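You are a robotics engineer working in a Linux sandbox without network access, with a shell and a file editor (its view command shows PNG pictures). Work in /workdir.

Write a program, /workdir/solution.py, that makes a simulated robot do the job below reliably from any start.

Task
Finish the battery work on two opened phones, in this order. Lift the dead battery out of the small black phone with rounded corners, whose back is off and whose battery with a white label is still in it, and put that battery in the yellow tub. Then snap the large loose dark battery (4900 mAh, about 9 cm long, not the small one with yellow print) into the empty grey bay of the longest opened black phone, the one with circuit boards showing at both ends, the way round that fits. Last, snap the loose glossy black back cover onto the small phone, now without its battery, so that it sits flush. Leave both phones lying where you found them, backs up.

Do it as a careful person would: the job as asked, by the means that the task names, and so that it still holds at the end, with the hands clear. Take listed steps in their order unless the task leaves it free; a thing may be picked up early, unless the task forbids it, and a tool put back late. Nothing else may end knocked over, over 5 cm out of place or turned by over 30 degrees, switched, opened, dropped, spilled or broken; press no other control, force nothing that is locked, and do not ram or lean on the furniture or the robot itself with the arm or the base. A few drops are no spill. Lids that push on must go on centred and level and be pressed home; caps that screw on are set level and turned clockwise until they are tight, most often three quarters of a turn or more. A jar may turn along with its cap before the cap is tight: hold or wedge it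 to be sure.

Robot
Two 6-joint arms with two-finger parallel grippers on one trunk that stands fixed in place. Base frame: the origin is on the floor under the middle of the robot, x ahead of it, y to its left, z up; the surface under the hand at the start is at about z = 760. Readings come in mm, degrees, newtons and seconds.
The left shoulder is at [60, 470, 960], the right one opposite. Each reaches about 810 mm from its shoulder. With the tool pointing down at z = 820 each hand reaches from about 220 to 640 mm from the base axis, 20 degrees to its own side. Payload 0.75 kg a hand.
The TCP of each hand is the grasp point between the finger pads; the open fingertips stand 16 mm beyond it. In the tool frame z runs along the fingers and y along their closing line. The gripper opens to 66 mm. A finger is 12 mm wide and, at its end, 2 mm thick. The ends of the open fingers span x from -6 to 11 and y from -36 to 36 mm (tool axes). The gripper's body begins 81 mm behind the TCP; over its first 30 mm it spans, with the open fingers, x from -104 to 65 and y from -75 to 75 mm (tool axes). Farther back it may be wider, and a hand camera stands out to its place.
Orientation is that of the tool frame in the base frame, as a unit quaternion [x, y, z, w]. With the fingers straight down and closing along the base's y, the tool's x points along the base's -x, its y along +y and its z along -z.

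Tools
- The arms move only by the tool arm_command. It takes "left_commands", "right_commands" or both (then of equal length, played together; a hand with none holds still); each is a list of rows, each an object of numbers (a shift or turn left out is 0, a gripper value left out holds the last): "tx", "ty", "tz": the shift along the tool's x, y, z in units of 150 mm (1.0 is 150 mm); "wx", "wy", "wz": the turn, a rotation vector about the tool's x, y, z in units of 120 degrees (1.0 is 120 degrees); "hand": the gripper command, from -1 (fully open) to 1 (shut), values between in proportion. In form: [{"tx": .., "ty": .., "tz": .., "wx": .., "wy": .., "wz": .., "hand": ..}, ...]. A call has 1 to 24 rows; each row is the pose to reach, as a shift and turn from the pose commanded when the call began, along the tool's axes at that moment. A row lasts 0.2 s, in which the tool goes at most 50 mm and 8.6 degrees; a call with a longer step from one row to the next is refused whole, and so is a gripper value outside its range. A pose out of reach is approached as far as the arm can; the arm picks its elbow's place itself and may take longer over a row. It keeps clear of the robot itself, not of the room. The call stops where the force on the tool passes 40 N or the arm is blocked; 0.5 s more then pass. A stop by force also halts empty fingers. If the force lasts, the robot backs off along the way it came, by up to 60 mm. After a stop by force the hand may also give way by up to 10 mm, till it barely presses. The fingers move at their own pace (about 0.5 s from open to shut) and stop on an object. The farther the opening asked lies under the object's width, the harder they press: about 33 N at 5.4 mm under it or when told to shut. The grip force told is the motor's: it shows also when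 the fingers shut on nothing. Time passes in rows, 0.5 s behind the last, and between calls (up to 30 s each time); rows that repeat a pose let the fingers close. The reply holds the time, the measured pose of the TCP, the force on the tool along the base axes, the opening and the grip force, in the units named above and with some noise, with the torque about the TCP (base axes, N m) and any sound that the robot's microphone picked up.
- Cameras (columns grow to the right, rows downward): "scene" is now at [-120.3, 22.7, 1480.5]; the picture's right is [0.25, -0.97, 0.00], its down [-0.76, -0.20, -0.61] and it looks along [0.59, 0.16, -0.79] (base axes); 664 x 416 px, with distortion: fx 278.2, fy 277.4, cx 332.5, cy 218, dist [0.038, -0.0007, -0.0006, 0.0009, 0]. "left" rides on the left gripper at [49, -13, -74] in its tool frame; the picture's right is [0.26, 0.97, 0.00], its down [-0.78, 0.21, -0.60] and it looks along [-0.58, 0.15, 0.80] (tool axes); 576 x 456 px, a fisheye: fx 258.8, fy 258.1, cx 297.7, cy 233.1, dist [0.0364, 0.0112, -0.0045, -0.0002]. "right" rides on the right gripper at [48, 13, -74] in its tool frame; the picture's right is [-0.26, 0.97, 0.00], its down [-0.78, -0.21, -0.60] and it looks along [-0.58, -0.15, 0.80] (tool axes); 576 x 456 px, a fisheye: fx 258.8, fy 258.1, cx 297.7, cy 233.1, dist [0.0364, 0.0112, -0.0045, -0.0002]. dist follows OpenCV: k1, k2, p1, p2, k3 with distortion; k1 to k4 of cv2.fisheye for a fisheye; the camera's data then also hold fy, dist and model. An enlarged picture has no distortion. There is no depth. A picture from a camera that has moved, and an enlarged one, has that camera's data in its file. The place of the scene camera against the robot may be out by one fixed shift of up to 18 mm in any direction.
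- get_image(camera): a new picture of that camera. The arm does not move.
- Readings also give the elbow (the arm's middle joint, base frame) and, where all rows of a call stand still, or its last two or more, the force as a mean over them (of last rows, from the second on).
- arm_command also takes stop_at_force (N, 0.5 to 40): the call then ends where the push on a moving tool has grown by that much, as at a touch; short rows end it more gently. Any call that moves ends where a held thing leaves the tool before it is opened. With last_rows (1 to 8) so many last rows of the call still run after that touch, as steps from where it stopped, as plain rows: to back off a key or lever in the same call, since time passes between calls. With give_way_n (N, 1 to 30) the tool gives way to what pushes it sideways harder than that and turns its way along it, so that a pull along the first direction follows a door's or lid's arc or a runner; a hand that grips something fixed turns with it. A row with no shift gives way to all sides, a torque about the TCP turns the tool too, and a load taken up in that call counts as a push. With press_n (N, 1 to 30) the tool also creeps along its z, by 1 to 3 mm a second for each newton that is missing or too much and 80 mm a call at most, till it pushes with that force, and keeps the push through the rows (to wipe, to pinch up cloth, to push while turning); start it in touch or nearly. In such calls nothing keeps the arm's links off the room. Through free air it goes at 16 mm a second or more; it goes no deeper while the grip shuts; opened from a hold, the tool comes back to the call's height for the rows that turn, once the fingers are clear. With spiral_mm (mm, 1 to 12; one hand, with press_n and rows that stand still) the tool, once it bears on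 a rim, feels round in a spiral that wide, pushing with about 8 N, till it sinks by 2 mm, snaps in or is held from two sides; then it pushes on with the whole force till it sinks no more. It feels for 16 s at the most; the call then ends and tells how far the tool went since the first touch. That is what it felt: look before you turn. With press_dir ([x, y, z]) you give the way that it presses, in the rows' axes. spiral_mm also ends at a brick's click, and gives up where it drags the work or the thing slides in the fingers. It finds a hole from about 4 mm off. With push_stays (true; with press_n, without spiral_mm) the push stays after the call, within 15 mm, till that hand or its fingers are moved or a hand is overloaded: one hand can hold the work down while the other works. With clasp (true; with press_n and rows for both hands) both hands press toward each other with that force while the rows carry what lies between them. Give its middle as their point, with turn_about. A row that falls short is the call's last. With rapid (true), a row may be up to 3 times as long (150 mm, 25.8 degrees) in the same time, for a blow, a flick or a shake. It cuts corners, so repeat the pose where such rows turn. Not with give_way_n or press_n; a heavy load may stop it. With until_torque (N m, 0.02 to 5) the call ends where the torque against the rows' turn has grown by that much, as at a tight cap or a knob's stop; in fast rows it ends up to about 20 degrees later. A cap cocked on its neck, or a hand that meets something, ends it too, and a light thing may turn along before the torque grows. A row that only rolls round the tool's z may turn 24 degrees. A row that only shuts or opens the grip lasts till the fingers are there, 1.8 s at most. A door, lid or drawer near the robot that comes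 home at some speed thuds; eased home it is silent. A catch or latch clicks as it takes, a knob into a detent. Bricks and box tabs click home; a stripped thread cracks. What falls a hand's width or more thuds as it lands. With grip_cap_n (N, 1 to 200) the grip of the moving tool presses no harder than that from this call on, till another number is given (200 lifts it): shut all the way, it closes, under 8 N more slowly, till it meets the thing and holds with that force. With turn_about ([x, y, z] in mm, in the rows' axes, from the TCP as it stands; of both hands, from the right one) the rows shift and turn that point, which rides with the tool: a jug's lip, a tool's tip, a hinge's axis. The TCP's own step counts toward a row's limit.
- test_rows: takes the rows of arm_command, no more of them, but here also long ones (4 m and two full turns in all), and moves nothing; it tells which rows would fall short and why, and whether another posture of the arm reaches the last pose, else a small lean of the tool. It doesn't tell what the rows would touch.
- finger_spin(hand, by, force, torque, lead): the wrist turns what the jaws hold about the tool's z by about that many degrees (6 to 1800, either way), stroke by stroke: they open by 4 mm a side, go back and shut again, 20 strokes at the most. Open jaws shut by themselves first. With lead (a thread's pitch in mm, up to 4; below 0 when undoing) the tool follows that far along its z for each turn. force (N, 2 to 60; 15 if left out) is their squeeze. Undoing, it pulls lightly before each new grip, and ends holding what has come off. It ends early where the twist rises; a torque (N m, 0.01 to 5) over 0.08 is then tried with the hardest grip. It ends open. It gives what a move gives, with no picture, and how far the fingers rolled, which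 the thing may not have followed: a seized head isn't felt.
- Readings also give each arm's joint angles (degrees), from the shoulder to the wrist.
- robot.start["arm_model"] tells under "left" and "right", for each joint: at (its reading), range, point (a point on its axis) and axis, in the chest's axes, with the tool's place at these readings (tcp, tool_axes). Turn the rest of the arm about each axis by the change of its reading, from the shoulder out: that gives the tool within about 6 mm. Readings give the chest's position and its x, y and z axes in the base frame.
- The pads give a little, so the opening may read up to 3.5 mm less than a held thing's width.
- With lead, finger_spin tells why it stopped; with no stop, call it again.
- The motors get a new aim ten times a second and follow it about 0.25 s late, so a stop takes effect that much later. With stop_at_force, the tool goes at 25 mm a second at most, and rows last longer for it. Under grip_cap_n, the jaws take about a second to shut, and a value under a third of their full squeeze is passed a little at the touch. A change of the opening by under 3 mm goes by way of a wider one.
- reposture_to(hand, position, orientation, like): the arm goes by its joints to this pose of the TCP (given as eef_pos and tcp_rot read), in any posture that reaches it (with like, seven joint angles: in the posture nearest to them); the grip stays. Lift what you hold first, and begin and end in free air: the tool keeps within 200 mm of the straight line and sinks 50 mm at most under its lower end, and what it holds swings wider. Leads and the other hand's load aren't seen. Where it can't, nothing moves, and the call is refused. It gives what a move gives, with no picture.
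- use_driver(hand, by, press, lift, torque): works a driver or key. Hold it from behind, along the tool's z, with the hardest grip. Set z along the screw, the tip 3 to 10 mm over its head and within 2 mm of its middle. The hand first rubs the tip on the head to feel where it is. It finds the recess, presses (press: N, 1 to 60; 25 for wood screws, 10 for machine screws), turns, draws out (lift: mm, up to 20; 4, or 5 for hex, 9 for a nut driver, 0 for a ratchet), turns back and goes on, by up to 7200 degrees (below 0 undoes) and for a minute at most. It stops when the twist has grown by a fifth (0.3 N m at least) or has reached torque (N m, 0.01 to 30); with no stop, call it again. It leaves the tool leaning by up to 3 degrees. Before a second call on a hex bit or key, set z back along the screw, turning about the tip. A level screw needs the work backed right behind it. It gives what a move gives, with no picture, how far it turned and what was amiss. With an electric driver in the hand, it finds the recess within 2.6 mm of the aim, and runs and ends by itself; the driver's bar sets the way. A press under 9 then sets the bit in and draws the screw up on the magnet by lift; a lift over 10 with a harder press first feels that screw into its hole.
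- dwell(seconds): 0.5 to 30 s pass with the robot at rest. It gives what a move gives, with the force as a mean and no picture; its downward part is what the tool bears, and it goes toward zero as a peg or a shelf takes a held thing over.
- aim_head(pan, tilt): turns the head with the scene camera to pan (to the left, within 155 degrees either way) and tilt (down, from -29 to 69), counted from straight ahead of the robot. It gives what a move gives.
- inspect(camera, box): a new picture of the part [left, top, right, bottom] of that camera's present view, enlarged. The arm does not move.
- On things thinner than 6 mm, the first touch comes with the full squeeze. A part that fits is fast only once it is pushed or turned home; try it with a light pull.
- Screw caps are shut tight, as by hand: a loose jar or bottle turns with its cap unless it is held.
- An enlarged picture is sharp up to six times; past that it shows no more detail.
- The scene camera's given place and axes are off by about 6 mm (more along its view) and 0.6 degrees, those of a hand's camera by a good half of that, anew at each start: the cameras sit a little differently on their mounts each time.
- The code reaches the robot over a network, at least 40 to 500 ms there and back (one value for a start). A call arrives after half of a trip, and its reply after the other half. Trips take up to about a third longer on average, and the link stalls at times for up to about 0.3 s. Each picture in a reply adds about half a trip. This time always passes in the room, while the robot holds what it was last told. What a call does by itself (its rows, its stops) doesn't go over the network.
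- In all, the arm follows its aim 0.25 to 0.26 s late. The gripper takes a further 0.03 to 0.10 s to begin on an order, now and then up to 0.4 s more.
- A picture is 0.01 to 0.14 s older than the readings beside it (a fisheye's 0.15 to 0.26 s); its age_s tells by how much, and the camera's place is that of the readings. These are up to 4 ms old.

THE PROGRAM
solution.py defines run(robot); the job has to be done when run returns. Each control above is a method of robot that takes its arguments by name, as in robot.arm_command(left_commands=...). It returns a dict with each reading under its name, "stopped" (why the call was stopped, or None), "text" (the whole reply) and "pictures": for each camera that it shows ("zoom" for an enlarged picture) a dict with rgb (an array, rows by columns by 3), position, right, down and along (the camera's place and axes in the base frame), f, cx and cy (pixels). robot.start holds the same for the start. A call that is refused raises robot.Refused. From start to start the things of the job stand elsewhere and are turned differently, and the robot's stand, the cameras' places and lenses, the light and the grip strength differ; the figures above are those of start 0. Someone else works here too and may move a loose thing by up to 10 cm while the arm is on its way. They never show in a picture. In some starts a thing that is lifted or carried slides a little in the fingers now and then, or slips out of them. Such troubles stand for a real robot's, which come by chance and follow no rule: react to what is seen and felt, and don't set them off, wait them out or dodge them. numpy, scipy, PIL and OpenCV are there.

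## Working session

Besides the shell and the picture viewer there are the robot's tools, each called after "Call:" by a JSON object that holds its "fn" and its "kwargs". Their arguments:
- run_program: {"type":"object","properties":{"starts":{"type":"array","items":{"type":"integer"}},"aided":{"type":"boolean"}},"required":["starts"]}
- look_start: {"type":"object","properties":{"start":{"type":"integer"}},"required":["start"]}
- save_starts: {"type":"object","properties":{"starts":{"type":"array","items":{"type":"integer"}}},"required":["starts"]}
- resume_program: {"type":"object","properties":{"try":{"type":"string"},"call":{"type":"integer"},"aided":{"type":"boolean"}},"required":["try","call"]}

Start 0 reads:
time_s: 0.0
left_eef_pos: [304.9, 180.6, 1076.6]
left_tcp_rot: [0.001, 1.0, 0.004, -0.003]
left_contact_force: [-0.7, -0.5, -0.9]
left_ft_torque: [0.01, -0.03, 0.0]
left_gripper_width: 65.9
left_finger_force: 0.0
left_joint angles: [49.7, 4.3, 0.0, 81.5, 0.0, 94.7, 49.6]
left_elbow: [113.2, 406.9, 1255.1]
right_eef_pos: [342.6, -88.5, 1004.6]
right_tcp_rot: [-0.001, 1.0, -0.005, -0.004]
right_contact_force: [0.1, -1.4, -0.2]
right_ft_torque: [-0.04, 0.04, 0.01]
right_gripper_width: 65.9
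right_finger_force: 0.0
right_joint angles: [53.5, 24.2, 0.0, 66.7, 0.0, 89.8, 53.3]
right_elbow: [166.0, -326.9, 1209.1]
chest position: [-0.1, -0.1, 960.0]
chest axes: [[1.0, 0.0, 0.0], [0.0, 1.0, 0.0], [0.0, 0.0, 1.0]]
head pan, tilt: [14.7, 52.1]
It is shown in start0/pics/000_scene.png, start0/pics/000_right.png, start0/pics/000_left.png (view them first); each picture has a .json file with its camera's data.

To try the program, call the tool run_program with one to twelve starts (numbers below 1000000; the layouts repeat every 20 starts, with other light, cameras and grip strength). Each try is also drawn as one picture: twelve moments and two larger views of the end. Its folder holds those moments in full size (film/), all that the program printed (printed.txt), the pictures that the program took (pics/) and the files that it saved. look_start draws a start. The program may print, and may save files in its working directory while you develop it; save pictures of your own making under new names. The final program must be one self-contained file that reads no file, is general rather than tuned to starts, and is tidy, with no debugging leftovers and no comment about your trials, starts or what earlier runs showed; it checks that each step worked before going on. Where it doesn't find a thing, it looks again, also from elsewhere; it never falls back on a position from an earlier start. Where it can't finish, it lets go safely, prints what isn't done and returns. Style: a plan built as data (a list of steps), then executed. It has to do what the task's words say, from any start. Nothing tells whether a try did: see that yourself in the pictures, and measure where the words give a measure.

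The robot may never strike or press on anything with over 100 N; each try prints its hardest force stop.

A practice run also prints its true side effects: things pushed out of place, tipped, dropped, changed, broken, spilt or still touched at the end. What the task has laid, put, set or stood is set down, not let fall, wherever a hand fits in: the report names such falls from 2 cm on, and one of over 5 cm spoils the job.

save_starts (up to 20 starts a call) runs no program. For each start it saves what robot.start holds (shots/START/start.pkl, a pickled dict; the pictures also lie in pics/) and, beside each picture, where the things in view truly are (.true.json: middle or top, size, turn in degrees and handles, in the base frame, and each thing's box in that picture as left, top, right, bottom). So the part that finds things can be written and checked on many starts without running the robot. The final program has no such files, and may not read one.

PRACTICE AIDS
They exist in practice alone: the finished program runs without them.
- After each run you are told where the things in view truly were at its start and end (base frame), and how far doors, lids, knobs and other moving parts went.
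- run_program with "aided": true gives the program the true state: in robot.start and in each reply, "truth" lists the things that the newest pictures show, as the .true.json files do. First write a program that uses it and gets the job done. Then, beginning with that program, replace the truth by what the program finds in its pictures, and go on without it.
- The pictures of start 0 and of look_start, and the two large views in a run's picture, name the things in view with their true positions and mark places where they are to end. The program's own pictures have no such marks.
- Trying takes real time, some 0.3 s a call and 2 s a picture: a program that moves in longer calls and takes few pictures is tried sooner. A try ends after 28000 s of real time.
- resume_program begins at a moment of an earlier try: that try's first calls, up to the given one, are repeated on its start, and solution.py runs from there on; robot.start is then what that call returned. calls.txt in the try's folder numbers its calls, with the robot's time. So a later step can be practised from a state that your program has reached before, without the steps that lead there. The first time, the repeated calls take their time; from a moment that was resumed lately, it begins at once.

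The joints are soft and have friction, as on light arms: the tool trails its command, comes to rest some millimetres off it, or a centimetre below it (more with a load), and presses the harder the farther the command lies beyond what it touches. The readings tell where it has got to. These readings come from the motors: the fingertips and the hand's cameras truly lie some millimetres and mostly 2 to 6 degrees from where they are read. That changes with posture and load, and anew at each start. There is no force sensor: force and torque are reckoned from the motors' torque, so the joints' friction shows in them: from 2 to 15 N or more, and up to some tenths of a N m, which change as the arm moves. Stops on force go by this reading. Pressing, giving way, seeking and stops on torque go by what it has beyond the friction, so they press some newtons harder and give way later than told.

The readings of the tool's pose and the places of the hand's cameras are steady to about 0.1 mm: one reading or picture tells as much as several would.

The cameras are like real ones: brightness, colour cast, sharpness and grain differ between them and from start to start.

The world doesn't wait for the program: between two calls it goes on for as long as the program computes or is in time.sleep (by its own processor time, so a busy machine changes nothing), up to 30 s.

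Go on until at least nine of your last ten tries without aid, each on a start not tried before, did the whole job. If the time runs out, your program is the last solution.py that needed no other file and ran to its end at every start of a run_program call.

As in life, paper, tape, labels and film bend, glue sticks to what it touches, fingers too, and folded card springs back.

```bash
cd /workdir; ls -laR . | head -50; cat start0/pics/*.json; nproc; free -g; python3 -c "import cv2, scipy, numpy; print(cv2.__version__, scipy.__version__, numpy.__version__)"; pip list 2>/dev/null | head -80
```

```text
.:
total 16
drwxr-xr-x  4 agent agent 4096 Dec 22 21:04 .
drwxr-xr-x 22 root  root  4096 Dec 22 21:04 ..
drwxr-xr-x  2 agent agent 4096 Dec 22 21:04 pics
drwxr-xr-x  3 agent agent 4096 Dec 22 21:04 start0

./pics:
total 8
drwxr-xr-x 2 agent agent 4096 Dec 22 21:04 .
drwxr-xr-x 4 agent agent 4096 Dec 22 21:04 ..

./start0:
total 12
drwxr-xr-x 3 agent agent 4096 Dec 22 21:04 .
drwxr-xr-x 4 agent agent 4096 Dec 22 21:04 ..
drwxr-xr-x 2 agent agent 4096 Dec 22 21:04 pics

./start0/pics:
total 1236
drwxr-xr-x 2 agent agent   4096 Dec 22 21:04 .
drwxr-xr-x 3 agent agent   4096 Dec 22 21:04 ..
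-rw-r--r-- 1 agent agent    272 Jan  1  1970 000_left.json
-rw-r--r-- 1 agent agent 406362 Jan  1  1970 000_left.png
-rw-r--r-- 1 agent agent    274 Jan  1  1970 000_right.json
-rw-r--r-- 1 agent agent 401631 Jan  1  1970 000_right.png
-rw-r--r-- 1 agent agent    273 Jan  1  1970 000_scene.json
-rw-r--r-- 1 agent agent 427278 Jan  1  1970 000_scene.png
{"position": [256.2, 167.5, 1150.7], "right": [-0.2535, 0.9673, 0.0087], "down": [0.7806, 0.1993, 0.5925], "along": [0.5713, 0.157, -0.8056], "f": 258.8, "cx": 297.7, "cy": 233.1, "fy": 258.1, "dist": [0.0364, 0.0112, -0.0045, -0.0002], "model": "fisheye", "age_s": 0.202}{"position": [295.2, -75.4, 1078.7], "right": [0.2555, 0.9667, -0.0123], "down": [0.781, -0.1988, 0.5921], "along": [0.5699, -0.1609, -0.8058], "f": 258.8, "cx": 297.7, "cy": 233.1, "fy": 258.1, "dist": [0.0364, 0.0112, -0.0045, -0.0002], "model": "fisheye", "age_s": 0.212}{"position": [-120.3, 22.7, 1480.5], "right": [0.2538, -0.9673, 0.0], "down": [-0.7634, -0.2003, -0.6141], "along": [0.594, 0.1558, -0.7892], "f": 278.2, "cx": 332.5, "cy": 218.0, "fy": 277.4, "dist": [0.038, -0.0007, -0.0006, 0.0009, 0], "model": "radial", "age_s": 0.098}2
               total        used        free      shared  buff/cache   available
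Mem:               3           0           3           0           0           3
Swap:              0           0           0
4.12.0 1.16.1 2.3.5
```

View /workdir/start0/pics/000_scene.png

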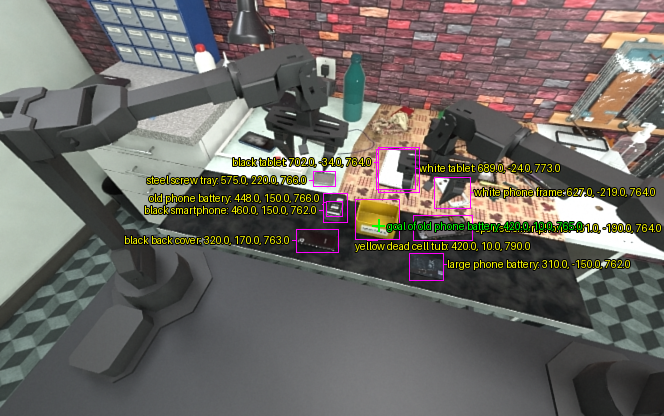

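View /workdir/start0/pics/000_right.png

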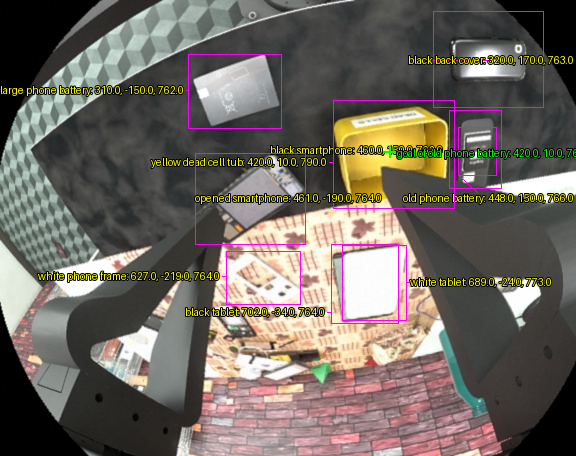

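View /workdir/start0/pics/000_left.png

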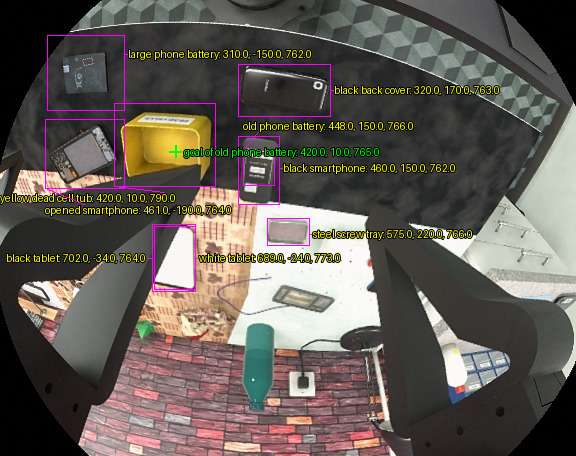

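Call:
{"fn": "save_starts", "kwargs": {"starts": [0,1,2,3,4,5,6,7,8,9,10,11,12,13,14,15,16,17,18,19]}}

```text
shots/0: start.pkl, pics/000_scene.true.json, pics/000_right.true.json, pics/000_left.true.json
shots/1: start.pkl, pics/000_scene.true.json, pics/000_right.true.json, pics/000_left.true.json
shots/2: start.pkl, pics/000_scene.true.json, pics/000_right.true.json, pics/000_left.true.json
shots/3: start.pkl, pics/000_scene.true.json, pics/000_right.true.json, pics/000_left.true.json
shots/4: start.pkl, pics/000_scene.true.json, pics/000_right.true.json, pics/000_left.true.json
shots/5: start.pkl, pics/000_scene.true.json, pics/000_right.true.json, pics/000_left.true.json
shots/6: start.pkl, pics/000_scene.true.json, pics/000_right.true.json, pics/000_left.true.json
shots/7: start.pkl, pics/000_scene.true.json, pics/000_right.true.json, pics/000_left.true.json
shots/8: start.pkl, pics/000_scene.true.json, pics/000_right.true.json, pics/000_left.true.json
shots/9: start.pkl, pics/000_scene.true.json, pics/000_right.true.json, pics/000_left.true.json
shots/10: start.pkl, pics/000_scene.true.json, pics/000_right.true.json, pics/000_left.true.json
shots/11: start.pkl, pics/000_scene.true.json, pics/000_right.true.json, pics/000_left.true.json
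shots/12: start.pkl, pics/000_scene.true.json, pics/000_right.true.json, pics/000_left.true.json
shots/13: start.pkl, pics/000_scene.true.json, pics/000_right.true.json, pics/000_left.true.json
shots/14: start.pkl, pics/000_scene.true.json, pics/000_right.true.json, pics/000_left.true.json
shots/15: start.pkl, pics/000_scene.true.json, pics/000_right.true.json, pics/000_left.true.json
shots/16: start.pkl, pics/000_scene.true.json, pics/000_right.true.json, pics/000_left.true.json
shots/17: start.pkl, pics/000_scene.true.json, pics/000_right.true.json, pics/000_left.true.json
shots/18: start.pkl, pics/000_scene.true.json, pics/000_right.true.json, pics/000_left.true.json
shots/19: start.pkl, pics/000_scene.true.json, pics/000_right.true.json, pics/000_left.true.json
```

Call:
{"fn": "look_start", "kwargs": {"start": 1}}

```text
time_s: 0.0
left_eef_pos: [331.7, 124.6, 1006.2]
left_tcp_rot: [0.001, 1.0, 0.004, -0.003]
left_contact_force: [-0.9, -0.3, -0.7]
left_ft_torque: [-0.01, -0.05, 0.03]
left_gripper_width: 66.1
left_finger_force: 0.1
left_joint angles: [51.8, 16.6, 0.0, 78.2, 0.0, 85.9, 51.7]
left_elbow: [148.0, 358.1, 1231.0]
right_eef_pos: [375.5, -184.3, 1005.5]
right_tcp_rot: [0.0, 1.0, -0.004, -0.004]
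right_contact_force: [-1.0, 0.4, 0.6]
right_ft_torque: [-0.03, 0.05, 0.01]
right_gripper_width: 66.1
right_finger_force: 0.0
right_joint angles: [42.1, 13.9, 0.0, 82.1, 0.1, 84.7, 42.1]
right_elbow: [155.9, -383.2, 1237.2]
chest position: [0.1, 0.1, 960.1]
chest axes: [[1.0, -0.0002, 0.0], [0.0002, 1.0, 0.0], [0.0, 0.0, 1.0]]
head pan, tilt: [-3.8, 58.4]
pictures: runs/002_start1/pics/000_scene.png, runs/002_start1/pics/000_right.png, runs/002_start1/pics/000_left.png
```

```bash
cd /workdir; ls -R shots/0; cat shots/0/pics/000_scene.true.json; echo; python3 -c "
import pickle
d=pickle.load(open('shots/0/start.pkl','rb'))
for k,v in d.items():
    if k=='pictures':
        for c,p in v.items():
            print(c,{a:(b if a!='rgb' else b.shape) for a,b in p.items()})
    else: print(k,repr(v))
"
```

```text
shots/0:
pics
start.pkl

shots/0/pics:
000_left.json
000_left.png
000_left.true.json
000_right.json
000_right.png
000_right.true.json
000_scene.json
000_scene.png
000_scene.true.json
{"time_s": 0.0, "things": [{"name": "black smartphone", "centre": [460.0, 150.0, 762.0], "size": [56.0, 121.0, 4.0], "yaw": -90.0, "tilt": 0, "foot_top_z": [760.0, 764.0], "box": [323, 193, 347, 222]}, {"name": "old phone battery", "centre": [448.0, 150.0, 766.0], "size": [42.0, 55.0, 4.0], "yaw": -90.0, "tilt": 0, "foot_top_z": [764.0, 768.0], "box": [326, 201, 342, 216]}, {"name": "yellow dead cell tub", "centre": [420.0, 10.0, 790.0], "size": [120.0, 90.0, 60.0], "yaw": -90.0, "tilt": 0, "foot_top_z": [760.0, 820.0], "box": [355, 199, 399, 239]}, {"name": "opened smartphone", "centre": [461.0, -190.0, 764.0], "size": [74.0, 163.0, 8.0], "yaw": -157.0, "tilt": 0, "foot_top_z": [760.0, 768.0], "box": [413, 215, 472, 240]}, {"name": "large phone battery", "centre": [310.0, -150.0, 762.0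], "size": [62.0, 88.0, 5.0], "yaw": 0.0, "tilt": 0, "foot_top_z": [760.0, 764.0], "box": [409, 253, 443, 280]}, {"name": "black back cover", "centre": [320.0, 170.0, 763.0], "size": [57.0, 122.0, 6.0], "yaw": 0.0, "tilt": 0, "foot_top_z": [760.0, 766.0], "box": [296, 229, 338, 252]}, {"name": "white phone frame", "centre": [627.0, -219.0, 764.0], "size": [69.0, 138.0, 8.0], "yaw": -63.0, "tilt": 0, "foot_top_z": [760.0, 768.0], "box": [434, 177, 470, 208]}, {"name": "steel screw tray", "centre": [575.0, 220.0, 766.0], "size": [75.0, 55.0, 12.0], "yaw": -86.0, "tilt": 0, "foot_top_z": [760.0, 772.0], "box": [313, 171, 335, 186]}, {"name": "white tablet", "centre": [689.0, -24.0, 773.0], "size": [109.0, 197.0, 10.0], "yaw": -95.0, "tilt": 0, "foot_top_z": [768.0, 778.0], "box": [376, 149, 415, 189]}, {"name": "black tablet", "centre": [702.0, -34.0, 764.0], "size": [118.0, 219.0, 8.0], "yaw": -93.0, "tilt": 0, "foot_top_z": [760.0, 768.0], "box": [378, 147, 419, 192]}]}
stopped None
text 'time_s: 0.0\nleft_eef_pos: [304.9, 180.6, 1076.6]\nleft_tcp_rot: [0.001, 1.0, 0.004, -0.003]\nleft_contact_force: [-0.7, -0.5, -0.9]\nleft_ft_torque: [0.01, -0.03, 0.0]\nleft_gripper_width: 65.9\nleft_finger_force: 0.0\nleft_joint angles: [49.7, 4.3, 0.0, 81.5, 0.0, 94.7, 49.6]\nleft_elbow: [113.2, 406.9, 1255.1]\nright_eef_pos: [342.6, -88.5, 1004.6]\nright_tcp_rot: [-0.001, 1.0, -0.005, -0.004]\nright_contact_force: [0.1, -1.4, -0.2]\nright_ft_torque: [-0.04, 0.04, 0.01]\nright_gripper_width: 65.9\nright_finger_force: 0.0\nright_joint angles: [53.5, 24.2, 0.0, 66.7, 0.0, 89.8, 53.3]\nright_elbow: [166.0, -326.9, 1209.1]\nchest position: [-0.1, -0.1, 960.0]\nchest axes: [[1.0, 0.0, 0.0], [0.0, 1.0, 0.0], [0.0, 0.0, 1.0]]\nhead pan, tilt: [14.7, 52.1]'
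time_s 0.0
left_eef_pos [304.9, 180.6, 1076.6]
left_tcp_rot [0.001, 1.0, 0.004, -0.003]
left_contact_force [-0.7, -0.5, -0.9]
left_ft_torque [0.01, -0.03, 0.0]
left_gripper_width 65.9
left_finger_force 0.0
left_joint angles [49.7, 4.3, 0.0, 81.5, 0.0, 94.7, 49.6]
left_elbow [113.2, 406.9, 1255.1]
right_eef_pos [342.6, -88.5, 1004.6]
right_tcp_rot [-0.001, 1.0, -0.005, -0.004]
right_contact_force [0.1, -1.4, -0.2]
right_ft_torque [-0.04, 0.04, 0.01]
right_gripper_width 65.9
right_finger_force 0.0
right_joint angles [53.5, 24.2, 0.0, 66.7, 0.0, 89.8, 53.3]
right_elbow [166.0, -326.9, 1209.1]
chest position [-0.1, -0.1, 960.0]
chest axes [[1.0, 0.0, 0.0], [0.0, 1.0, 0.0], [0.0, 0.0, 1.0]]
head pan, tilt [14.7, 52.1]
scene {'position': array([-120.3,   22.7, 1480.5]), 'right': array([ 0.2538, -0.9673,  0.    ]), 'down': array([-0.7634, -0.2003, -0.6141]), 'along': array([ 0.594 ,  0.1558, -0.7892]), 'f': 278.2, 'cx': 332.5, 'cy': 218.0, 'fy': 277.4, 'dist': array([ 0.038 , -0.0007, -0.0006,  0.0009,  0.    ]), 'model': 'radial', 'age_s': 0.098, 'rgb': (416, 664, 3)}
right {'position': array([ 295.2,  -75.4, 1078.7]), 'right': array([ 0.2555,  0.9667, -0.0123]), 'down': array([ 0.781 , -0.1988,  0.5921]), 'along': array([ 0.5699, -0.1609, -0.8058]), 'f': 258.8, 'cx': 297.7, 'cy': 233.1, 'fy': 258.1, 'dist': array([ 0.0364,  0.0112, -0.0045, -0.0002]), 'model': 'fisheye', 'age_s': 0.212, 'rgb': (456, 576, 3)}
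left {'position': array([ 256.2,  167.5, 1150.7]), 'right': array([-0.2535,  0.9673,  0.0087]), 'down': array([0.7806, 0.1993, 0.5925]), 'along': array([ 0.5713,  0.157 , -0.8056]), 'f': 258.8, 'cx': 297.7, 'cy': 233.1, 'fy': 258.1, 'dist': array([ 0.0364,  0.0112, -0.0045, -0.0002]), 'model': 'fisheye', 'age_s': 0.202, 'rgb': (456, 576, 3)}
arm_model {'left': {'at': [49.74, 4.31, 0.0, 81.55, 0.02, 94.74, 49.62], 'range': [[-175.0, 175.0], [-104.0, 70.0], [0.0, 0.0], [2.0, 178.0], [-175.0, 175.0], [-105.0, 126.0], [-175.0, 175.0]], 'point': [[60.0, 470.0, -48.0], [60.0, 470.0, 0.0], [60.0, 470.0, 0.0], [112.9, 407.5, 294.7], [241.8, 255.3, 309.1], [306.3, 179.1, 316.4], [305.6, 179.9, 211.6]], 'axis': [[0.0, 0.0, -1.0], [0.7631, 0.6462, 0.0], [0.0, 0.0, 0.0], [0.7631, 0.6462, 0.0], [-0.6445, 0.7612, -0.0723], [0.7632, 0.6462, -0.0004], [0.007, -0.0077, 0.9999]], 'slides': [False, False, False, False, False, False, False], 'tcp': [305.0, 180.7, 116.6], 'tool_axes': [[-1.0, 0.0013, 0.0062], [0.0013, 1.0, 0.0076], [-0.0062, 0.0077, -1.0]]}, 'right': {'at': [53.47, 24.24, 0.0, 66.67, 0.04, 89.84, 53.3], 'range': [[-175.0, 175.0], [-104.0, 70.0], [0.0, 0.0], [2.0, 178.0], [-175.0, 175.0], [-105.0, 126.0], [-175.0, 175.0]], 'point': [[60.0, -470.0, -48.1], [60.0, -470.0, 0.0], [60.0, -470.0, 0.0], [165.6, -327.4, 249.1], [284.7, -166.7, 245.9], [344.2, -86.4, 244.4], [343.3, -87.4, 139.6]], 'axis': [[0.0, 0.0, 1.0], [-0.8035, 0.5953, 0.0], [0.0, 0.0, 0.0], [-0.8035, 0.5953, 0.0], [0.5952, 0.8034, -0.0158], [-0.8035, 0.5953, 0.0007], [-0.0083, -0.0101, -0.9999]], 'slides': [False, False, False, False, False, False, False], 'tcp': [342.6, -88.4, 44.6], 'tool_axes': [[-1.0, -0.002, 0.0076], [-0.0021, 0.9999, -0.01], [-0.0075, -0.0101, -0.9999]]}}
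```

View /workdir/runs/002_start1/pics/000_scene.png

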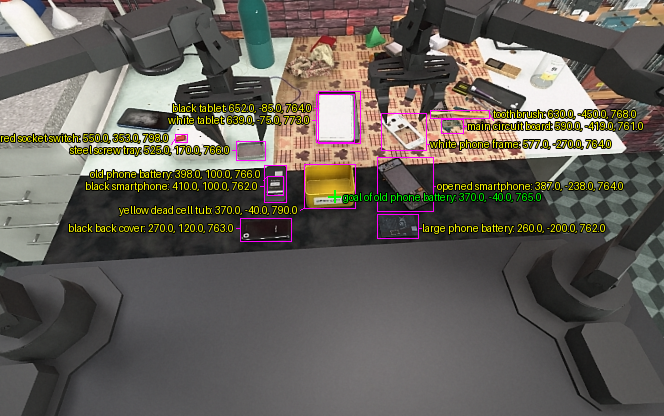

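```bash
cd /workdir; cat > tab.py <<'E'
import json,pickle,collections
T=collections.defaultdict(dict)
for s in range(20):
    for c in ['scene','left','right']:
        for t in json.load(open(f'shots/{s}/pics/000_{c}.true.json'))['things']:
            T[t['name']][s]=t
for n,v in T.items():
    print(n, len(v))
    if n in ('black smartphone','old phone battery','yellow dead cell tub','opened smartphone','large phone battery','black back cover','steel screw tray','white phone frame'):
        for s,t in v.items(): print('  ',s,t['centre'],t['size'],t['yaw'],t['tilt'],t['foot_top_z'],{k:x for k,x in t.items() if k not in('name','centre','size','yaw','tilt','foot_top_z','box')})
    else:
        s,t=list(v.items())[0]; print('  ',s,t)
for s in range(20):
    d=pickle.load(open(f'shots/{s}/start.pkl','rb'))
    print(s,d['left_eef_pos'],d['right_eef_pos'],d['head pan, tilt'],d['chest position'],d['pictures']['scene']['position'],d['pictures']['scene']['f'],d['pictures']['scene']['rgb'].shape,d['pictures']['left']['f'],d['pictures']['left']['rgb'].shape,d['pictures']['left'].get('model'),d['pictures']['scene'].get('model'),d['left_gripper_width'])
E
python3 tab.py
```

```text
black smartphone 20
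   0 [460.0, 150.0, 762.0] [56.0, 121.0, 4.0] -90.0 0 [760.0, 764.0] {}
   1 [410.0, 100.0, 762.0] [56.0, 121.0, 4.0] -90.0 0 [760.0, 764.0] {}
   2 [410.0, 150.0, 762.0] [56.0, 121.0, 4.0] -90.0 0 [760.0, 764.0] {}
   3 [460.0, 150.0, 762.0] [56.0, 121.0, 4.0] -90.0 0 [760.0, 764.0] {}
   4 [410.0, 150.0, 762.0] [56.0, 121.0, 4.0] -90.0 0 [760.0, 764.0] {}
   5 [410.0, 50.0, 762.0] [56.0, 121.0, 4.0] -90.0 0 [760.0, 764.0] {}
   6 [460.0, 150.0, 762.0] [56.0, 121.0, 4.0] -90.0 0 [760.0, 764.0] {}
   7 [410.0, 100.0, 762.0] [56.0, 121.0, 4.0] -90.0 0 [760.0, 764.0] {}
   8 [410.0, 100.0, 762.0] [56.0, 121.0, 4.0] -90.0 0 [760.0, 764.0] {}
   9 [460.0, 100.0, 762.0] [56.0, 121.0, 4.0] -90.0 0 [760.0, 764.0] {}
   10 [460.0, 150.0, 762.0] [56.0, 121.0, 4.0] -90.0 0 [760.0, 764.0] {}
   11 [410.0, 100.0, 762.0] [56.0, 121.0, 4.0] -90.0 0 [760.0, 764.0] {}
   12 [460.0, 150.0, 762.0] [56.0, 121.0, 4.0] -90.0 0 [760.0, 764.0] {}
   13 [410.0, 100.0, 762.0] [56.0, 121.0, 4.0] -90.0 0 [760.0, 764.0] {}
   14 [460.0, 100.0, 762.0] [56.0, 121.0, 4.0] -90.0 0 [760.0, 764.0] {}
   15 [410.0, 100.0, 762.0] [56.0, 121.0, 4.0] -90.0 0 [760.0, 764.0] {}
   16 [410.0, 100.0, 762.0] [56.0, 121.0, 4.0] -90.0 0 [760.0, 764.0] {}
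   17 [410.0, 100.0, 762.0] [56.0, 121.0, 4.0] -90.0 0 [760.0, 764.0] {}
   18 [410.0, 150.0, 762.0] [56.0, 121.0, 4.0] -90.0 0 [760.0, 764.0] {}
   19 [460.0, 100.0, 762.0] [56.0, 121.0, 4.0] -90.0 0 [760.0, 764.0] {}
old phone battery 20
   0 [448.0, 150.0, 766.0] [42.0, 55.0, 4.0] -90.0 0 [764.0, 768.0] {}
   1 [398.0, 100.0, 766.0] [42.0, 55.0, 4.0] -90.0 0 [764.0, 768.0] {}
   2 [398.0, 150.0, 766.0] [42.0, 55.0, 4.0] -90.0 0 [764.0, 768.0] {}
   3 [448.0, 150.0, 766.0] [42.0, 55.0, 4.0] -90.0 0 [764.0, 768.0] {}
   4 [398.0, 150.0, 766.0] [42.0, 55.0, 4.0] -90.0 0 [764.0, 768.0] {}
   5 [398.0, 50.0, 766.0] [42.0, 55.0, 4.0] -90.0 0 [764.0, 768.0] {}
   6 [448.0, 150.0, 766.0] [42.0, 55.0, 4.0] -90.0 0 [764.0, 768.0] {}
   7 [398.0, 100.0, 766.0] [42.0, 55.0, 4.0] -90.0 0 [764.0, 768.0] {}
   8 [398.0, 100.0, 766.0] [42.0, 55.0, 4.0] -90.0 0 [764.0, 768.0] {}
   9 [448.0, 100.0, 766.0] [42.0, 55.0, 4.0] -90.0 0 [764.0, 768.0] {}
   10 [448.0, 150.0, 766.0] [42.0, 55.0, 4.0] -90.0 0 [764.0, 768.0] {}
   11 [398.0, 100.0, 766.0] [42.0, 55.0, 4.0] -90.0 0 [764.0, 768.0] {}
   12 [448.0, 150.0, 766.0] [42.0, 55.0, 4.0] -90.0 0 [764.0, 768.0] {}
   13 [398.0, 100.0, 766.0] [42.0, 55.0, 4.0] -90.0 0 [764.0, 768.0] {}
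   14 [448.0, 100.0, 766.0] [42.0, 55.0, 4.0] -90.0 0 [764.0, 768.0] {}
   15 [398.0, 100.0, 766.0] [42.0, 55.0, 4.0] -90.0 0 [764.0, 768.0] {}
   16 [398.0, 100.0, 766.0] [42.0, 55.0, 4.0] -90.0 0 [764.0, 768.0] {}
   17 [398.0, 100.0, 766.0] [42.0, 55.0, 4.0] -90.0 0 [764.0, 768.0] {}
   18 [398.0, 150.0, 766.0] [42.0, 55.0, 4.0] -90.0 0 [764.0, 768.0] {}
   19 [448.0, 100.0, 766.0] [42.0, 55.0, 4.0] -90.0 0 [764.0, 768.0] {}
yellow dead cell tub 20
   0 [420.0, 10.0, 790.0] [120.0, 90.0, 60.0] -90.0 0 [760.0, 820.0] {}
   1 [370.0, -40.0, 790.0] [120.0, 90.0, 60.0] -90.0 0 [760.0, 820.0] {}
   2 [370.0, 10.0, 790.0] [120.0, 90.0, 60.0] -90.0 0 [760.0, 820.0] {}
   3 [420.0, 10.0, 790.0] [120.0, 90.0, 60.0] -90.0 0 [760.0, 820.0] {}
   4 [370.0, 10.0, 790.0] [120.0, 90.0, 60.0] -90.0 0 [760.0, 820.0] {}
   5 [370.0, -90.0, 790.0] [120.0, 90.0, 60.0] -90.0 0 [760.0, 820.0] {}
   6 [420.0, 10.0, 790.0] [120.0, 90.0, 60.0] -90.0 0 [760.0, 820.0] {}
   7 [370.0, -40.0, 790.0] [120.0, 90.0, 60.0] -90.0 0 [760.0, 820.0] {}
   8 [370.0, -40.0, 790.0] [120.0, 90.0, 60.0] -90.0 0 [760.0, 820.0] {}
   9 [420.0, -40.0, 790.0] [120.0, 90.0, 60.0] -90.0 0 [760.0, 820.0] {}
   10 [420.0, 10.0, 790.0] [120.0, 90.0, 60.0] -90.0 0 [760.0, 820.0] {}
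   11 [370.0, -40.0, 790.0] [120.0, 90.0, 60.0] -90.0 0 [760.0, 820.0] {}
   12 [420.0, 10.0, 790.0] [120.0, 90.0, 60.0] -90.0 0 [760.0, 820.0] {}
   13 [370.0, -40.0, 790.0] [120.0, 90.0, 60.0] -90.0 0 [760.0, 820.0] {}
   14 [420.0, -40.0, 790.0] [120.0, 90.0, 60.0] -90.0 0 [760.0, 820.0] {}
   15 [370.0, -40.0, 790.0] [120.0, 90.0, 60.0] -90.0 0 [760.0, 820.0] {}
   16 [370.0, -40.0, 790.0] [120.0, 90.0, 60.0] -90.0 0 [760.0, 820.0] {}
   17 [370.0, -40.0, 790.0] [120.0, 90.0, 60.0] -90.0 0 [760.0, 820.0] {}
   18 [370.0, 10.0, 790.0] [120.0, 90.0, 60.0] -90.0 0 [760.0, 820.0] {}
   19 [420.0, -40.0, 790.0] [120.0, 90.0, 60.0] -90.0 0 [760.0, 820.0] {}
opened smartphone 20
   0 [461.0, -190.0, 764.0] [74.0, 163.0, 8.0] -157.0 0 [760.0, 768.0] {}
   1 [387.0, -238.0, 764.0] [74.0, 163.0, 8.0] 114.0 0 [760.0, 768.0] {}
   2 [378.0, -164.0, 764.0] [74.0, 163.0, 8.0] 36.0 0 [760.0, 768.0] {}
   3 [408.0, -192.0, 764.0] [74.0, 163.0, 8.0] 168.0 0 [760.0, 768.0] {}
   4 [392.0, -221.0, 764.0] [74.0, 163.0, 8.0] -51.0 0 [760.0, 768.0] {}
   5 [398.0, -337.0, 764.0] [74.0, 163.0, 8.0] 95.0 0 [760.0, 768.0] {}
   6 [439.0, -262.0, 764.0] [74.0, 163.0, 8.0] -124.0 0 [760.0, 768.0] {}
   7 [348.0, -303.0, 764.0] [74.0, 163.0, 8.0] 13.0 0 [760.0, 768.0] {}
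   8 [343.0, -314.0, 764.0] [74.0, 163.0, 8.0] -67.0 0 [760.0, 768.0] {}
   9 [430.0, -311.0, 764.0] [74.0, 163.0, 8.0] -163.0 0 [760.0, 768.0] {}
   10 [446.0, -228.0, 764.0] [74.0, 163.0, 8.0] -16.0 0 [760.0, 768.0] {}
   11 [405.0, -259.0, 764.0] [74.0, 163.0, 8.0] -38.0 0 [760.0, 768.0] {}
   12 [418.0, -202.0, 764.0] [74.0, 163.0, 8.0] -176.0 0 [760.0, 768.0] {}
   13 [380.0, -291.0, 764.0] [74.0, 163.0, 8.0] -75.0 0 [760.0, 768.0] {}
   14 [445.0, -202.0, 764.0] [74.0, 163.0, 8.0] 107.0 0 [760.0, 768.0] {}
   15 [391.0, -267.0, 764.0] [74.0, 163.0, 8.0] 66.0 0 [760.0, 768.0] {}
   16 [412.0, -230.0, 764.0] [74.0, 163.0, 8.0] 155.0 0 [760.0, 768.0] {}
   17 [374.0, -206.0, 764.0] [74.0, 163.0, 8.0] 9.0 0 [760.0, 768.0] {}
   18 [406.0, -186.0, 764.0] [74.0, 163.0, 8.0] -155.0 0 [760.0, 768.0] {}
   19 [463.0, -265.0, 764.0] [74.0, 163.0, 8.0] -176.0 0 [760.0, 768.0] {}
large phone battery 20
   0 [310.0, -150.0, 762.0] [62.0, 88.0, 5.0] 0.0 0 [760.0, 764.0] {}
   1 [260.0, -200.0, 762.0] [62.0, 88.0, 5.0] 0.0 0 [760.0, 764.0] {}
   2 [260.0, -150.0, 762.0] [62.0, 88.0, 5.0] 0.0 0 [760.0, 764.0] {}
   3 [310.0, -150.0, 762.0] [62.0, 88.0, 5.0] 0.0 0 [760.0, 764.0] {}
   4 [260.0, -150.0, 762.0] [62.0, 88.0, 5.0] 0.0 0 [760.0, 764.0] {}
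   5 [260.0, -250.0, 762.0] [62.0, 88.0, 5.0] 0.0 0 [760.0, 764.0] {}
   6 [310.0, -150.0, 762.0] [62.0, 88.0, 5.0] 0.0 0 [760.0, 764.0] {}
   7 [260.0, -200.0, 762.0] [62.0, 88.0, 5.0] 0.0 0 [760.0, 764.0] {}
   8 [260.0, -200.0, 762.0] [62.0, 88.0, 5.0] 0.0 0 [760.0, 764.0] {}
   9 [310.0, -200.0, 762.0] [62.0, 88.0, 5.0] 0.0 0 [760.0, 764.0] {}
   10 [310.0, -150.0, 762.0] [62.0, 88.0, 5.0] 0.0 0 [760.0, 764.0] {}
   11 [260.0, -200.0, 762.0] [62.0, 88.0, 5.0] 0.0 0 [760.0, 764.0] {}
   12 [310.0, -150.0, 762.0] [62.0, 88.0, 5.0] 0.0 0 [760.0, 764.0] {}
   13 [260.0, -200.0, 762.0] [62.0, 88.0, 5.0] 0.0 0 [760.0, 764.0] {}
   14 [310.0, -200.0, 762.0] [62.0, 88.0, 5.0] 0.0 0 [760.0, 764.0] {}
   15 [260.0, -200.0, 762.0] [62.0, 88.0, 5.0] 0.0 0 [760.0, 764.0] {}
   16 [260.0, -200.0, 762.0] [62.0, 88.0, 5.0] 0.0 0 [760.0, 764.0] {}
   17 [260.0, -200.0, 762.0] [62.0, 88.0, 5.0] 0.0 0 [760.0, 764.0] {}
   18 [260.0, -150.0, 762.0] [62.0, 88.0, 5.0] 0.0 0 [760.0, 764.0] {}
   19 [310.0, -200.0, 762.0] [62.0, 88.0, 5.0] 0.0 0 [760.0, 764.0] {}
black back cover 20
   0 [320.0, 170.0, 763.0] [57.0, 122.0, 6.0] 0.0 0 [760.0, 766.0] {}
   1 [270.0, 120.0, 763.0] [57.0, 122.0, 6.0] 0.0 0 [760.0, 766.0] {}
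   2 [270.0, 170.0, 763.0] [57.0, 122.0, 6.0] 0.0 0 [760.0, 766.0] {}
   3 [320.0, 170.0, 763.0] [57.0, 122.0, 6.0] 0.0 0 [760.0, 766.0] {}
   4 [270.0, 170.0, 763.0] [57.0, 122.0, 6.0] 0.0 0 [760.0, 766.0] {}
   5 [270.0, 70.0, 763.0] [57.0, 122.0, 6.0] 0.0 0 [760.0, 766.0] {}
   6 [320.0, 170.0, 763.0] [57.0, 122.0, 6.0] 0.0 0 [760.0, 766.0] {}
   7 [270.0, 120.0, 763.0] [57.0, 122.0, 6.0] 0.0 0 [760.0, 766.0] {}
   8 [270.0, 120.0, 763.0] [57.0, 122.0, 6.0] 0.0 0 [760.0, 766.0] {}
   9 [320.0, 120.0, 763.0] [57.0, 122.0, 6.0] 0.0 0 [760.0, 766.0] {}
   10 [320.0, 170.0, 763.0] [57.0, 122.0, 6.0] 0.0 0 [760.0, 766.0] {}
   11 [270.0, 120.0, 763.0] [57.0, 122.0, 6.0] 0.0 0 [760.0, 766.0] {}
   12 [320.0, 170.0, 763.0] [57.0, 122.0, 6.0] 0.0 0 [760.0, 766.0] {}
   13 [270.0, 120.0, 763.0] [57.0, 122.0, 6.0] 0.0 0 [760.0, 766.0] {}
   14 [320.0, 120.0, 763.0] [57.0, 122.0, 6.0] 0.0 0 [760.0, 766.0] {}
   15 [270.0, 120.0, 763.0] [57.0, 122.0, 6.0] 0.0 0 [760.0, 766.0] {}
   16 [270.0, 120.0, 763.0] [57.0, 122.0, 6.0] 0.0 0 [760.0, 766.0] {}
   17 [270.0, 120.0, 763.0] [57.0, 122.0, 6.0] 0.0 0 [760.0, 766.0] {}
   18 [270.0, 170.0, 763.0] [57.0, 122.0, 6.0] 0.0 0 [760.0, 766.0] {}
   19 [320.0, 120.0, 763.0] [57.0, 122.0, 6.0] 0.0 0 [760.0, 766.0] {}
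white phone frame 12
   0 [627.0, -219.0, 764.0] [69.0, 138.0, 8.0] -63.0 0 [760.0, 768.0] {}
   1 [577.0, -270.0, 764.0] [69.0, 138.0, 8.0] -63.0 0 [760.0, 768.0] {}
   3 [627.0, -219.0, 764.0] [69.0, 138.0, 8.0] -63.0 0 [760.0, 768.0] {}
   4 [577.0, -220.0, 764.0] [69.0, 138.0, 8.0] -63.0 0 [760.0, 768.0] {}
   7 [577.0, -269.0, 764.0] [69.0, 138.0, 8.0] -63.0 0 [760.0, 768.0] {}
   8 [577.0, -270.0, 764.0] [69.0, 138.0, 8.0] -63.0 0 [760.0, 768.0] {}
   9 [627.0, -270.0, 764.0] [69.0, 138.0, 8.0] -63.0 0 [760.0, 768.0] {}
   10 [627.0, -219.0, 764.0] [69.0, 138.0, 8.0] -63.0 0 [760.0, 768.0] {}
   12 [627.0, -220.0, 764.0] [69.0, 138.0, 8.0] -63.0 0 [760.0, 768.0] {}
   14 [627.0, -269.0, 764.0] [69.0, 138.0, 8.0] -63.0 0 [760.0, 768.0] {}
   15 [577.0, -269.0, 764.0] [69.0, 138.0, 8.0] -63.0 0 [760.0, 768.0] {}
   16 [577.0, -269.0, 764.0] [69.0, 138.0, 8.0] -63.0 0 [760.0, 768.0] {}
steel screw tray 19
   0 [575.0, 220.0, 766.0] [75.0, 55.0, 12.0] -86.0 0 [760.0, 772.0] {}
   1 [525.0, 170.0, 766.0] [75.0, 55.0, 12.0] -86.0 0 [760.0, 772.0] {}
   2 [525.0, 220.0, 766.0] [75.0, 55.0, 12.0] -86.0 0 [760.0, 772.0] {}
   3 [575.0, 220.0, 766.0] [75.0, 55.0, 12.0] -86.0 0 [760.0, 772.0] {}
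   4 [525.0, 220.0, 766.0] [75.0, 55.0, 12.0] -86.0 0 [760.0, 772.0] {}
   5 [525.0, 120.0, 766.0] [75.0, 55.0, 12.0] -86.0 0 [760.0, 772.0] {}
   6 [575.0, 220.0, 766.0] [75.0, 55.0, 12.0] -86.0 0 [760.0, 772.0] {}
   7 [525.0, 170.0, 766.0] [75.0, 55.0, 12.0] -86.0 0 [760.0, 772.0] {}
   8 [525.0, 170.0, 766.0] [75.0, 55.0, 12.0] -86.0 0 [760.0, 772.0] {}
   9 [575.0, 170.0, 766.0] [75.0, 55.0, 12.0] -86.0 0 [760.0, 772.0] {}
   11 [525.0, 170.0, 766.0] [75.0, 55.0, 12.0] -86.0 0 [760.0, 772.0] {}
   12 [575.0, 220.0, 766.0] [75.0, 55.0, 12.0] -86.0 0 [760.0, 772.0] {}
   13 [525.0, 170.0, 766.0] [75.0, 55.0, 12.0] -86.0 0 [760.0, 772.0] {}
   14 [575.0, 170.0, 766.0] [75.0, 55.0, 12.0] -86.0 0 [760.0, 772.0] {}
   15 [525.0, 170.0, 766.0] [75.0, 55.0, 12.0] -86.0 0 [760.0, 772.0] {}
   16 [525.0, 170.0, 766.0] [75.0, 55.0, 12.0] -86.0 0 [760.0, 772.0] {}
   17 [525.0, 170.0, 766.0] [75.0, 55.0, 12.0] -86.0 0 [760.0, 772.0] {}
   18 [525.0, 220.0, 766.0] [75.0, 55.0, 12.0] -86.0 0 [760.0, 772.0] {}
   19 [575.0, 170.0, 766.0] [75.0, 55.0, 12.0] -86.0 0 [760.0, 772.0] {}
white tablet 12
   0 {'name': 'white tablet', 'centre': [689.0, -24.0, 773.0], 'size': [109.0, 197.0, 10.0], 'yaw': -95.0, 'tilt': 0, 'foot_top_z': [768.0, 778.0], 'box': [342, 245, 406, 320]}
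black tablet 9
   0 {'name': 'black tablet', 'centre': [702.0, -34.0, 764.0], 'size': [118.0, 219.0, 8.0], 'yaw': -93.0, 'tilt': 0, 'foot_top_z': [760.0, 768.0], 'box': [331, 244, 398, 323]}
red socket switch 15
   1 {'name': 'red socket switch', 'centre': [550.0, 353.0, 798.0], 'handles': [[550.0, 354.0, 802.0]], 'moves': 'turns', 'axis': [1.0, 0.0, 0.0], 'pivot': [550.0, 353.0, 796.0], 'now': -12.0, 'shut_open': [-12.0, 12.0], 'box': [594, 184, 605, 198]}
main circuit board 3
   1 {'name': 'main circuit board', 'centre': [590.0, -419.0, 761.0], 'size': [57.0, 55.0, 2.0], 'yaw': -91.0, 'tilt': 0, 'foot_top_z': [760.0, 762.0]}
toothbrush 2
   1 {'name': 'toothbrush', 'centre': [630.0, -450.0, 768.0], 'size': [180.0, 14.0, 15.0], 'yaw': 86.0, 'tilt': 0, 'foot_top_z': [760.0, 775.0], 'box': [174, 276, 242, 292]}
0 [304.9, 180.6, 1076.6] [342.6, -88.5, 1004.6] [14.7, 52.1] [-0.1, -0.1, 960.0] [-120.3   22.7 1480.5] 278.2 (416, 664, 3) 258.8 (456, 576, 3) fisheye radial 65.9
1 [331.7, 124.6, 1006.2] [375.5, -184.3, 1005.5] [-3.8, 58.4] [0.1, 0.1, 960.1] [-126.2   -5.3 1471.2] 322.9 (416, 664, 3) 258.8 (456, 576, 3) fisheye radial 66.1
2 [357.2, 218.4, 1043.4] [279.0, -79.9, 1078.7] [-15.1, 47.2] [0.0, -0.2, 960.1] [-114.6  -24.9 1488.4] 346.4 (416, 664, 3) 258.8 (456, 576, 3) fisheye radial 66.0
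3 [320.1, 151.9, 1044.8] [328.0, -132.7, 1042.2] [-1.8, 54.6] [0.2, 0.1, 959.9] [-120.7   -2.7 1476.6] 263.2 (416, 664, 3) 258.8 (456, 576, 3) fisheye radial 66.0
4 [356.5, 219.2, 1042.7] [322.5, -146.5, 1034.0] [-15.4, 60.0] [-0.0, 0.2, 959.9] [-131.3  -20.8 1468.9] 301.8 (416, 664, 3) 258.8 (456, 576, 3) fisheye radial 65.9
5 [350.2, 51.1, 1004.3] [280.8, -216.3, 1126.0] [-2.2, 66.9] [0.0, -0.0, 959.9] [-139.5   -2.6 1460.1] 279.4 (416, 664, 3) 258.8 (456, 576, 3) fisheye radial 66.0
6 [313.2, 166.0, 1098.4] [274.7, -92.0, 1064.8] [-14.6, 49.6] [0.0, -0.1, 959.9] [-117.1  -23.5 1484.6] 340.8 (416, 664, 3) 258.8 (456, 576, 3) fisheye radial 66.1
7 [340.8, 95.2, 1004.3] [316.9, -158.1, 1089.5] [-29.4, 61.9] [0.1, 0.2, 960.1] [-141.   -37.1 1466.4] 339.6 (416, 664, 3) 258.8 (456, 576, 3) fisheye radial 66.0
8 [343.1, 88.1, 1004.9] [312.2, -166.9, 1105.3] [-30.6, 57.0] [-0.1, 0.2, 959.9] [-135.6  -42.2 1473.1] 282.7 (416, 664, 3) 258.8 (456, 576, 3) fisheye radial 65.9
9 [341.1, 95.0, 1005.3] [347.3, -234.0, 1044.0] [1.7, 51.9] [-0.2, -0.1, 959.7] [-117.1    2.6 1480.9] 274.6 (416, 664, 3) 258.8 (456, 576, 3) fisheye radial 65.9
10 [266.3, 115.3, 1070.4] [337.5, -104.8, 1005.6] [-10.5, 46.3] [0.1, 0.0, 960.1] [-111.9  -17.5 1489.9] 257.2 (416, 664, 3) 258.8 (456, 576, 3) fisheye radial 65.9
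11 [273.9, 96.1, 1061.0] [303.3, -182.6, 1129.7] [-23.1, 57.7] [0.1, -0.1, 960.1] [-131.6  -32.2 1472.2] 359.7 (416, 664, 3) 258.8 (456, 576, 3) fisheye radial 66.0
12 [375.9, 183.1, 1006.2] [326.0, -138.8, 1028.0] [-3.0, 59.8] [0.0, 0.1, 960.0] [-128.1   -4.1 1469.2] 298.4 (416, 664, 3) 258.8 (456, 576, 3) fisheye radial 66.0
13 [343.5, 88.0, 1005.6] [304.4, -181.8, 1126.5] [-23.8, 58.0] [0.1, 0.1, 960.1] [-132.4  -32.9 1471.7] 299.6 (416, 664, 3) 258.8 (456, 576, 3) fisheye radial 66.0
14 [323.3, 143.8, 1044.1] [323.1, -143.9, 1056.1] [7.0, 51.5] [0.0, -0.0, 960.1] [-117.2   11.1 1481.5] 309.0 (416, 664, 3) 258.8 (456, 576, 3) fisheye radial 65.9
15 [326.7, 136.6, 1005.4] [313.9, -164.7, 1066.4] [-21.8, 51.3] [0.0, 0.1, 960.0] [-122.8  -33.7 1481.8] 318.5 (416, 664, 3) 258.8 (456, 576, 3) fisheye radial 66.0
16 [323.4, 144.5, 1006.0] [368.7, -197.0, 1006.6] [10.7, 42.7] [0.1, 0.1, 960.1] [-108.1   18.6 1496.2] 260.1 (416, 664, 3) 258.8 (456, 576, 3) fisheye radial 65.9
17 [279.2, 78.4, 1086.3] [260.4, -127.7, 1100.7] [-11.8, 57.4] [-0.0, -0.0, 959.9] [-126.3  -16.9 1472.5] 263.2 (416, 664, 3) 258.8 (456, 576, 3) fisheye radial 66.0
18 [325.1, 141.1, 1046.7] [272.3, -101.5, 1074.5] [-17.4, 62.0] [0.0, 0.1, 959.9] [-135.   -22.5 1466.1] 332.6 (416, 664, 3) 258.8 (456, 576, 3) fisheye radial 66.0
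19 [329.2, 131.9, 1005.4] [308.1, -175.0, 1119.7] [-21.7, 44.0] [-0.0, -0.1, 959.9] [-114.8  -36.7 1494. ] 264.0 (416, 664, 3) 258.8 (456, 576, 3) fisheye radial 66.0
```

```bash
cd /workdir; mkdir -p v; python3 -c "
import cv2,numpy as np
ims=[cv2.imread(f'shots/{s}/pics/000_{c}.png') for s in (1,2,5) for c in ('left','right')]
cv2.imwrite('v/a.png',np.vstack([np.hstack(ims[i:i+2]) for i in (0,2,4)]))
"; python3 -c "
import importlib
for m in ['torch','sklearn','skimage','matplotlib','numba','mujoco','pandas']:
    try: importlib.import_module(m); print(m,'ok')
    except Exception as e: print(m,'no')
"; which gcc g++; python3 --version
```

```text
torch no
sklearn no
skimage no
matplotlib no
numba no
mujoco ok
pandas no
Python 3.13.15which: no gcc in (/usr/local/sbin:/usr/local/bin:/usr/sbin:/usr/bin:/sbin:/bin)
which: no g++ in (/usr/local/sbin:/usr/local/bin:/usr/sbin:/usr/bin:/sbin:/bin)
```

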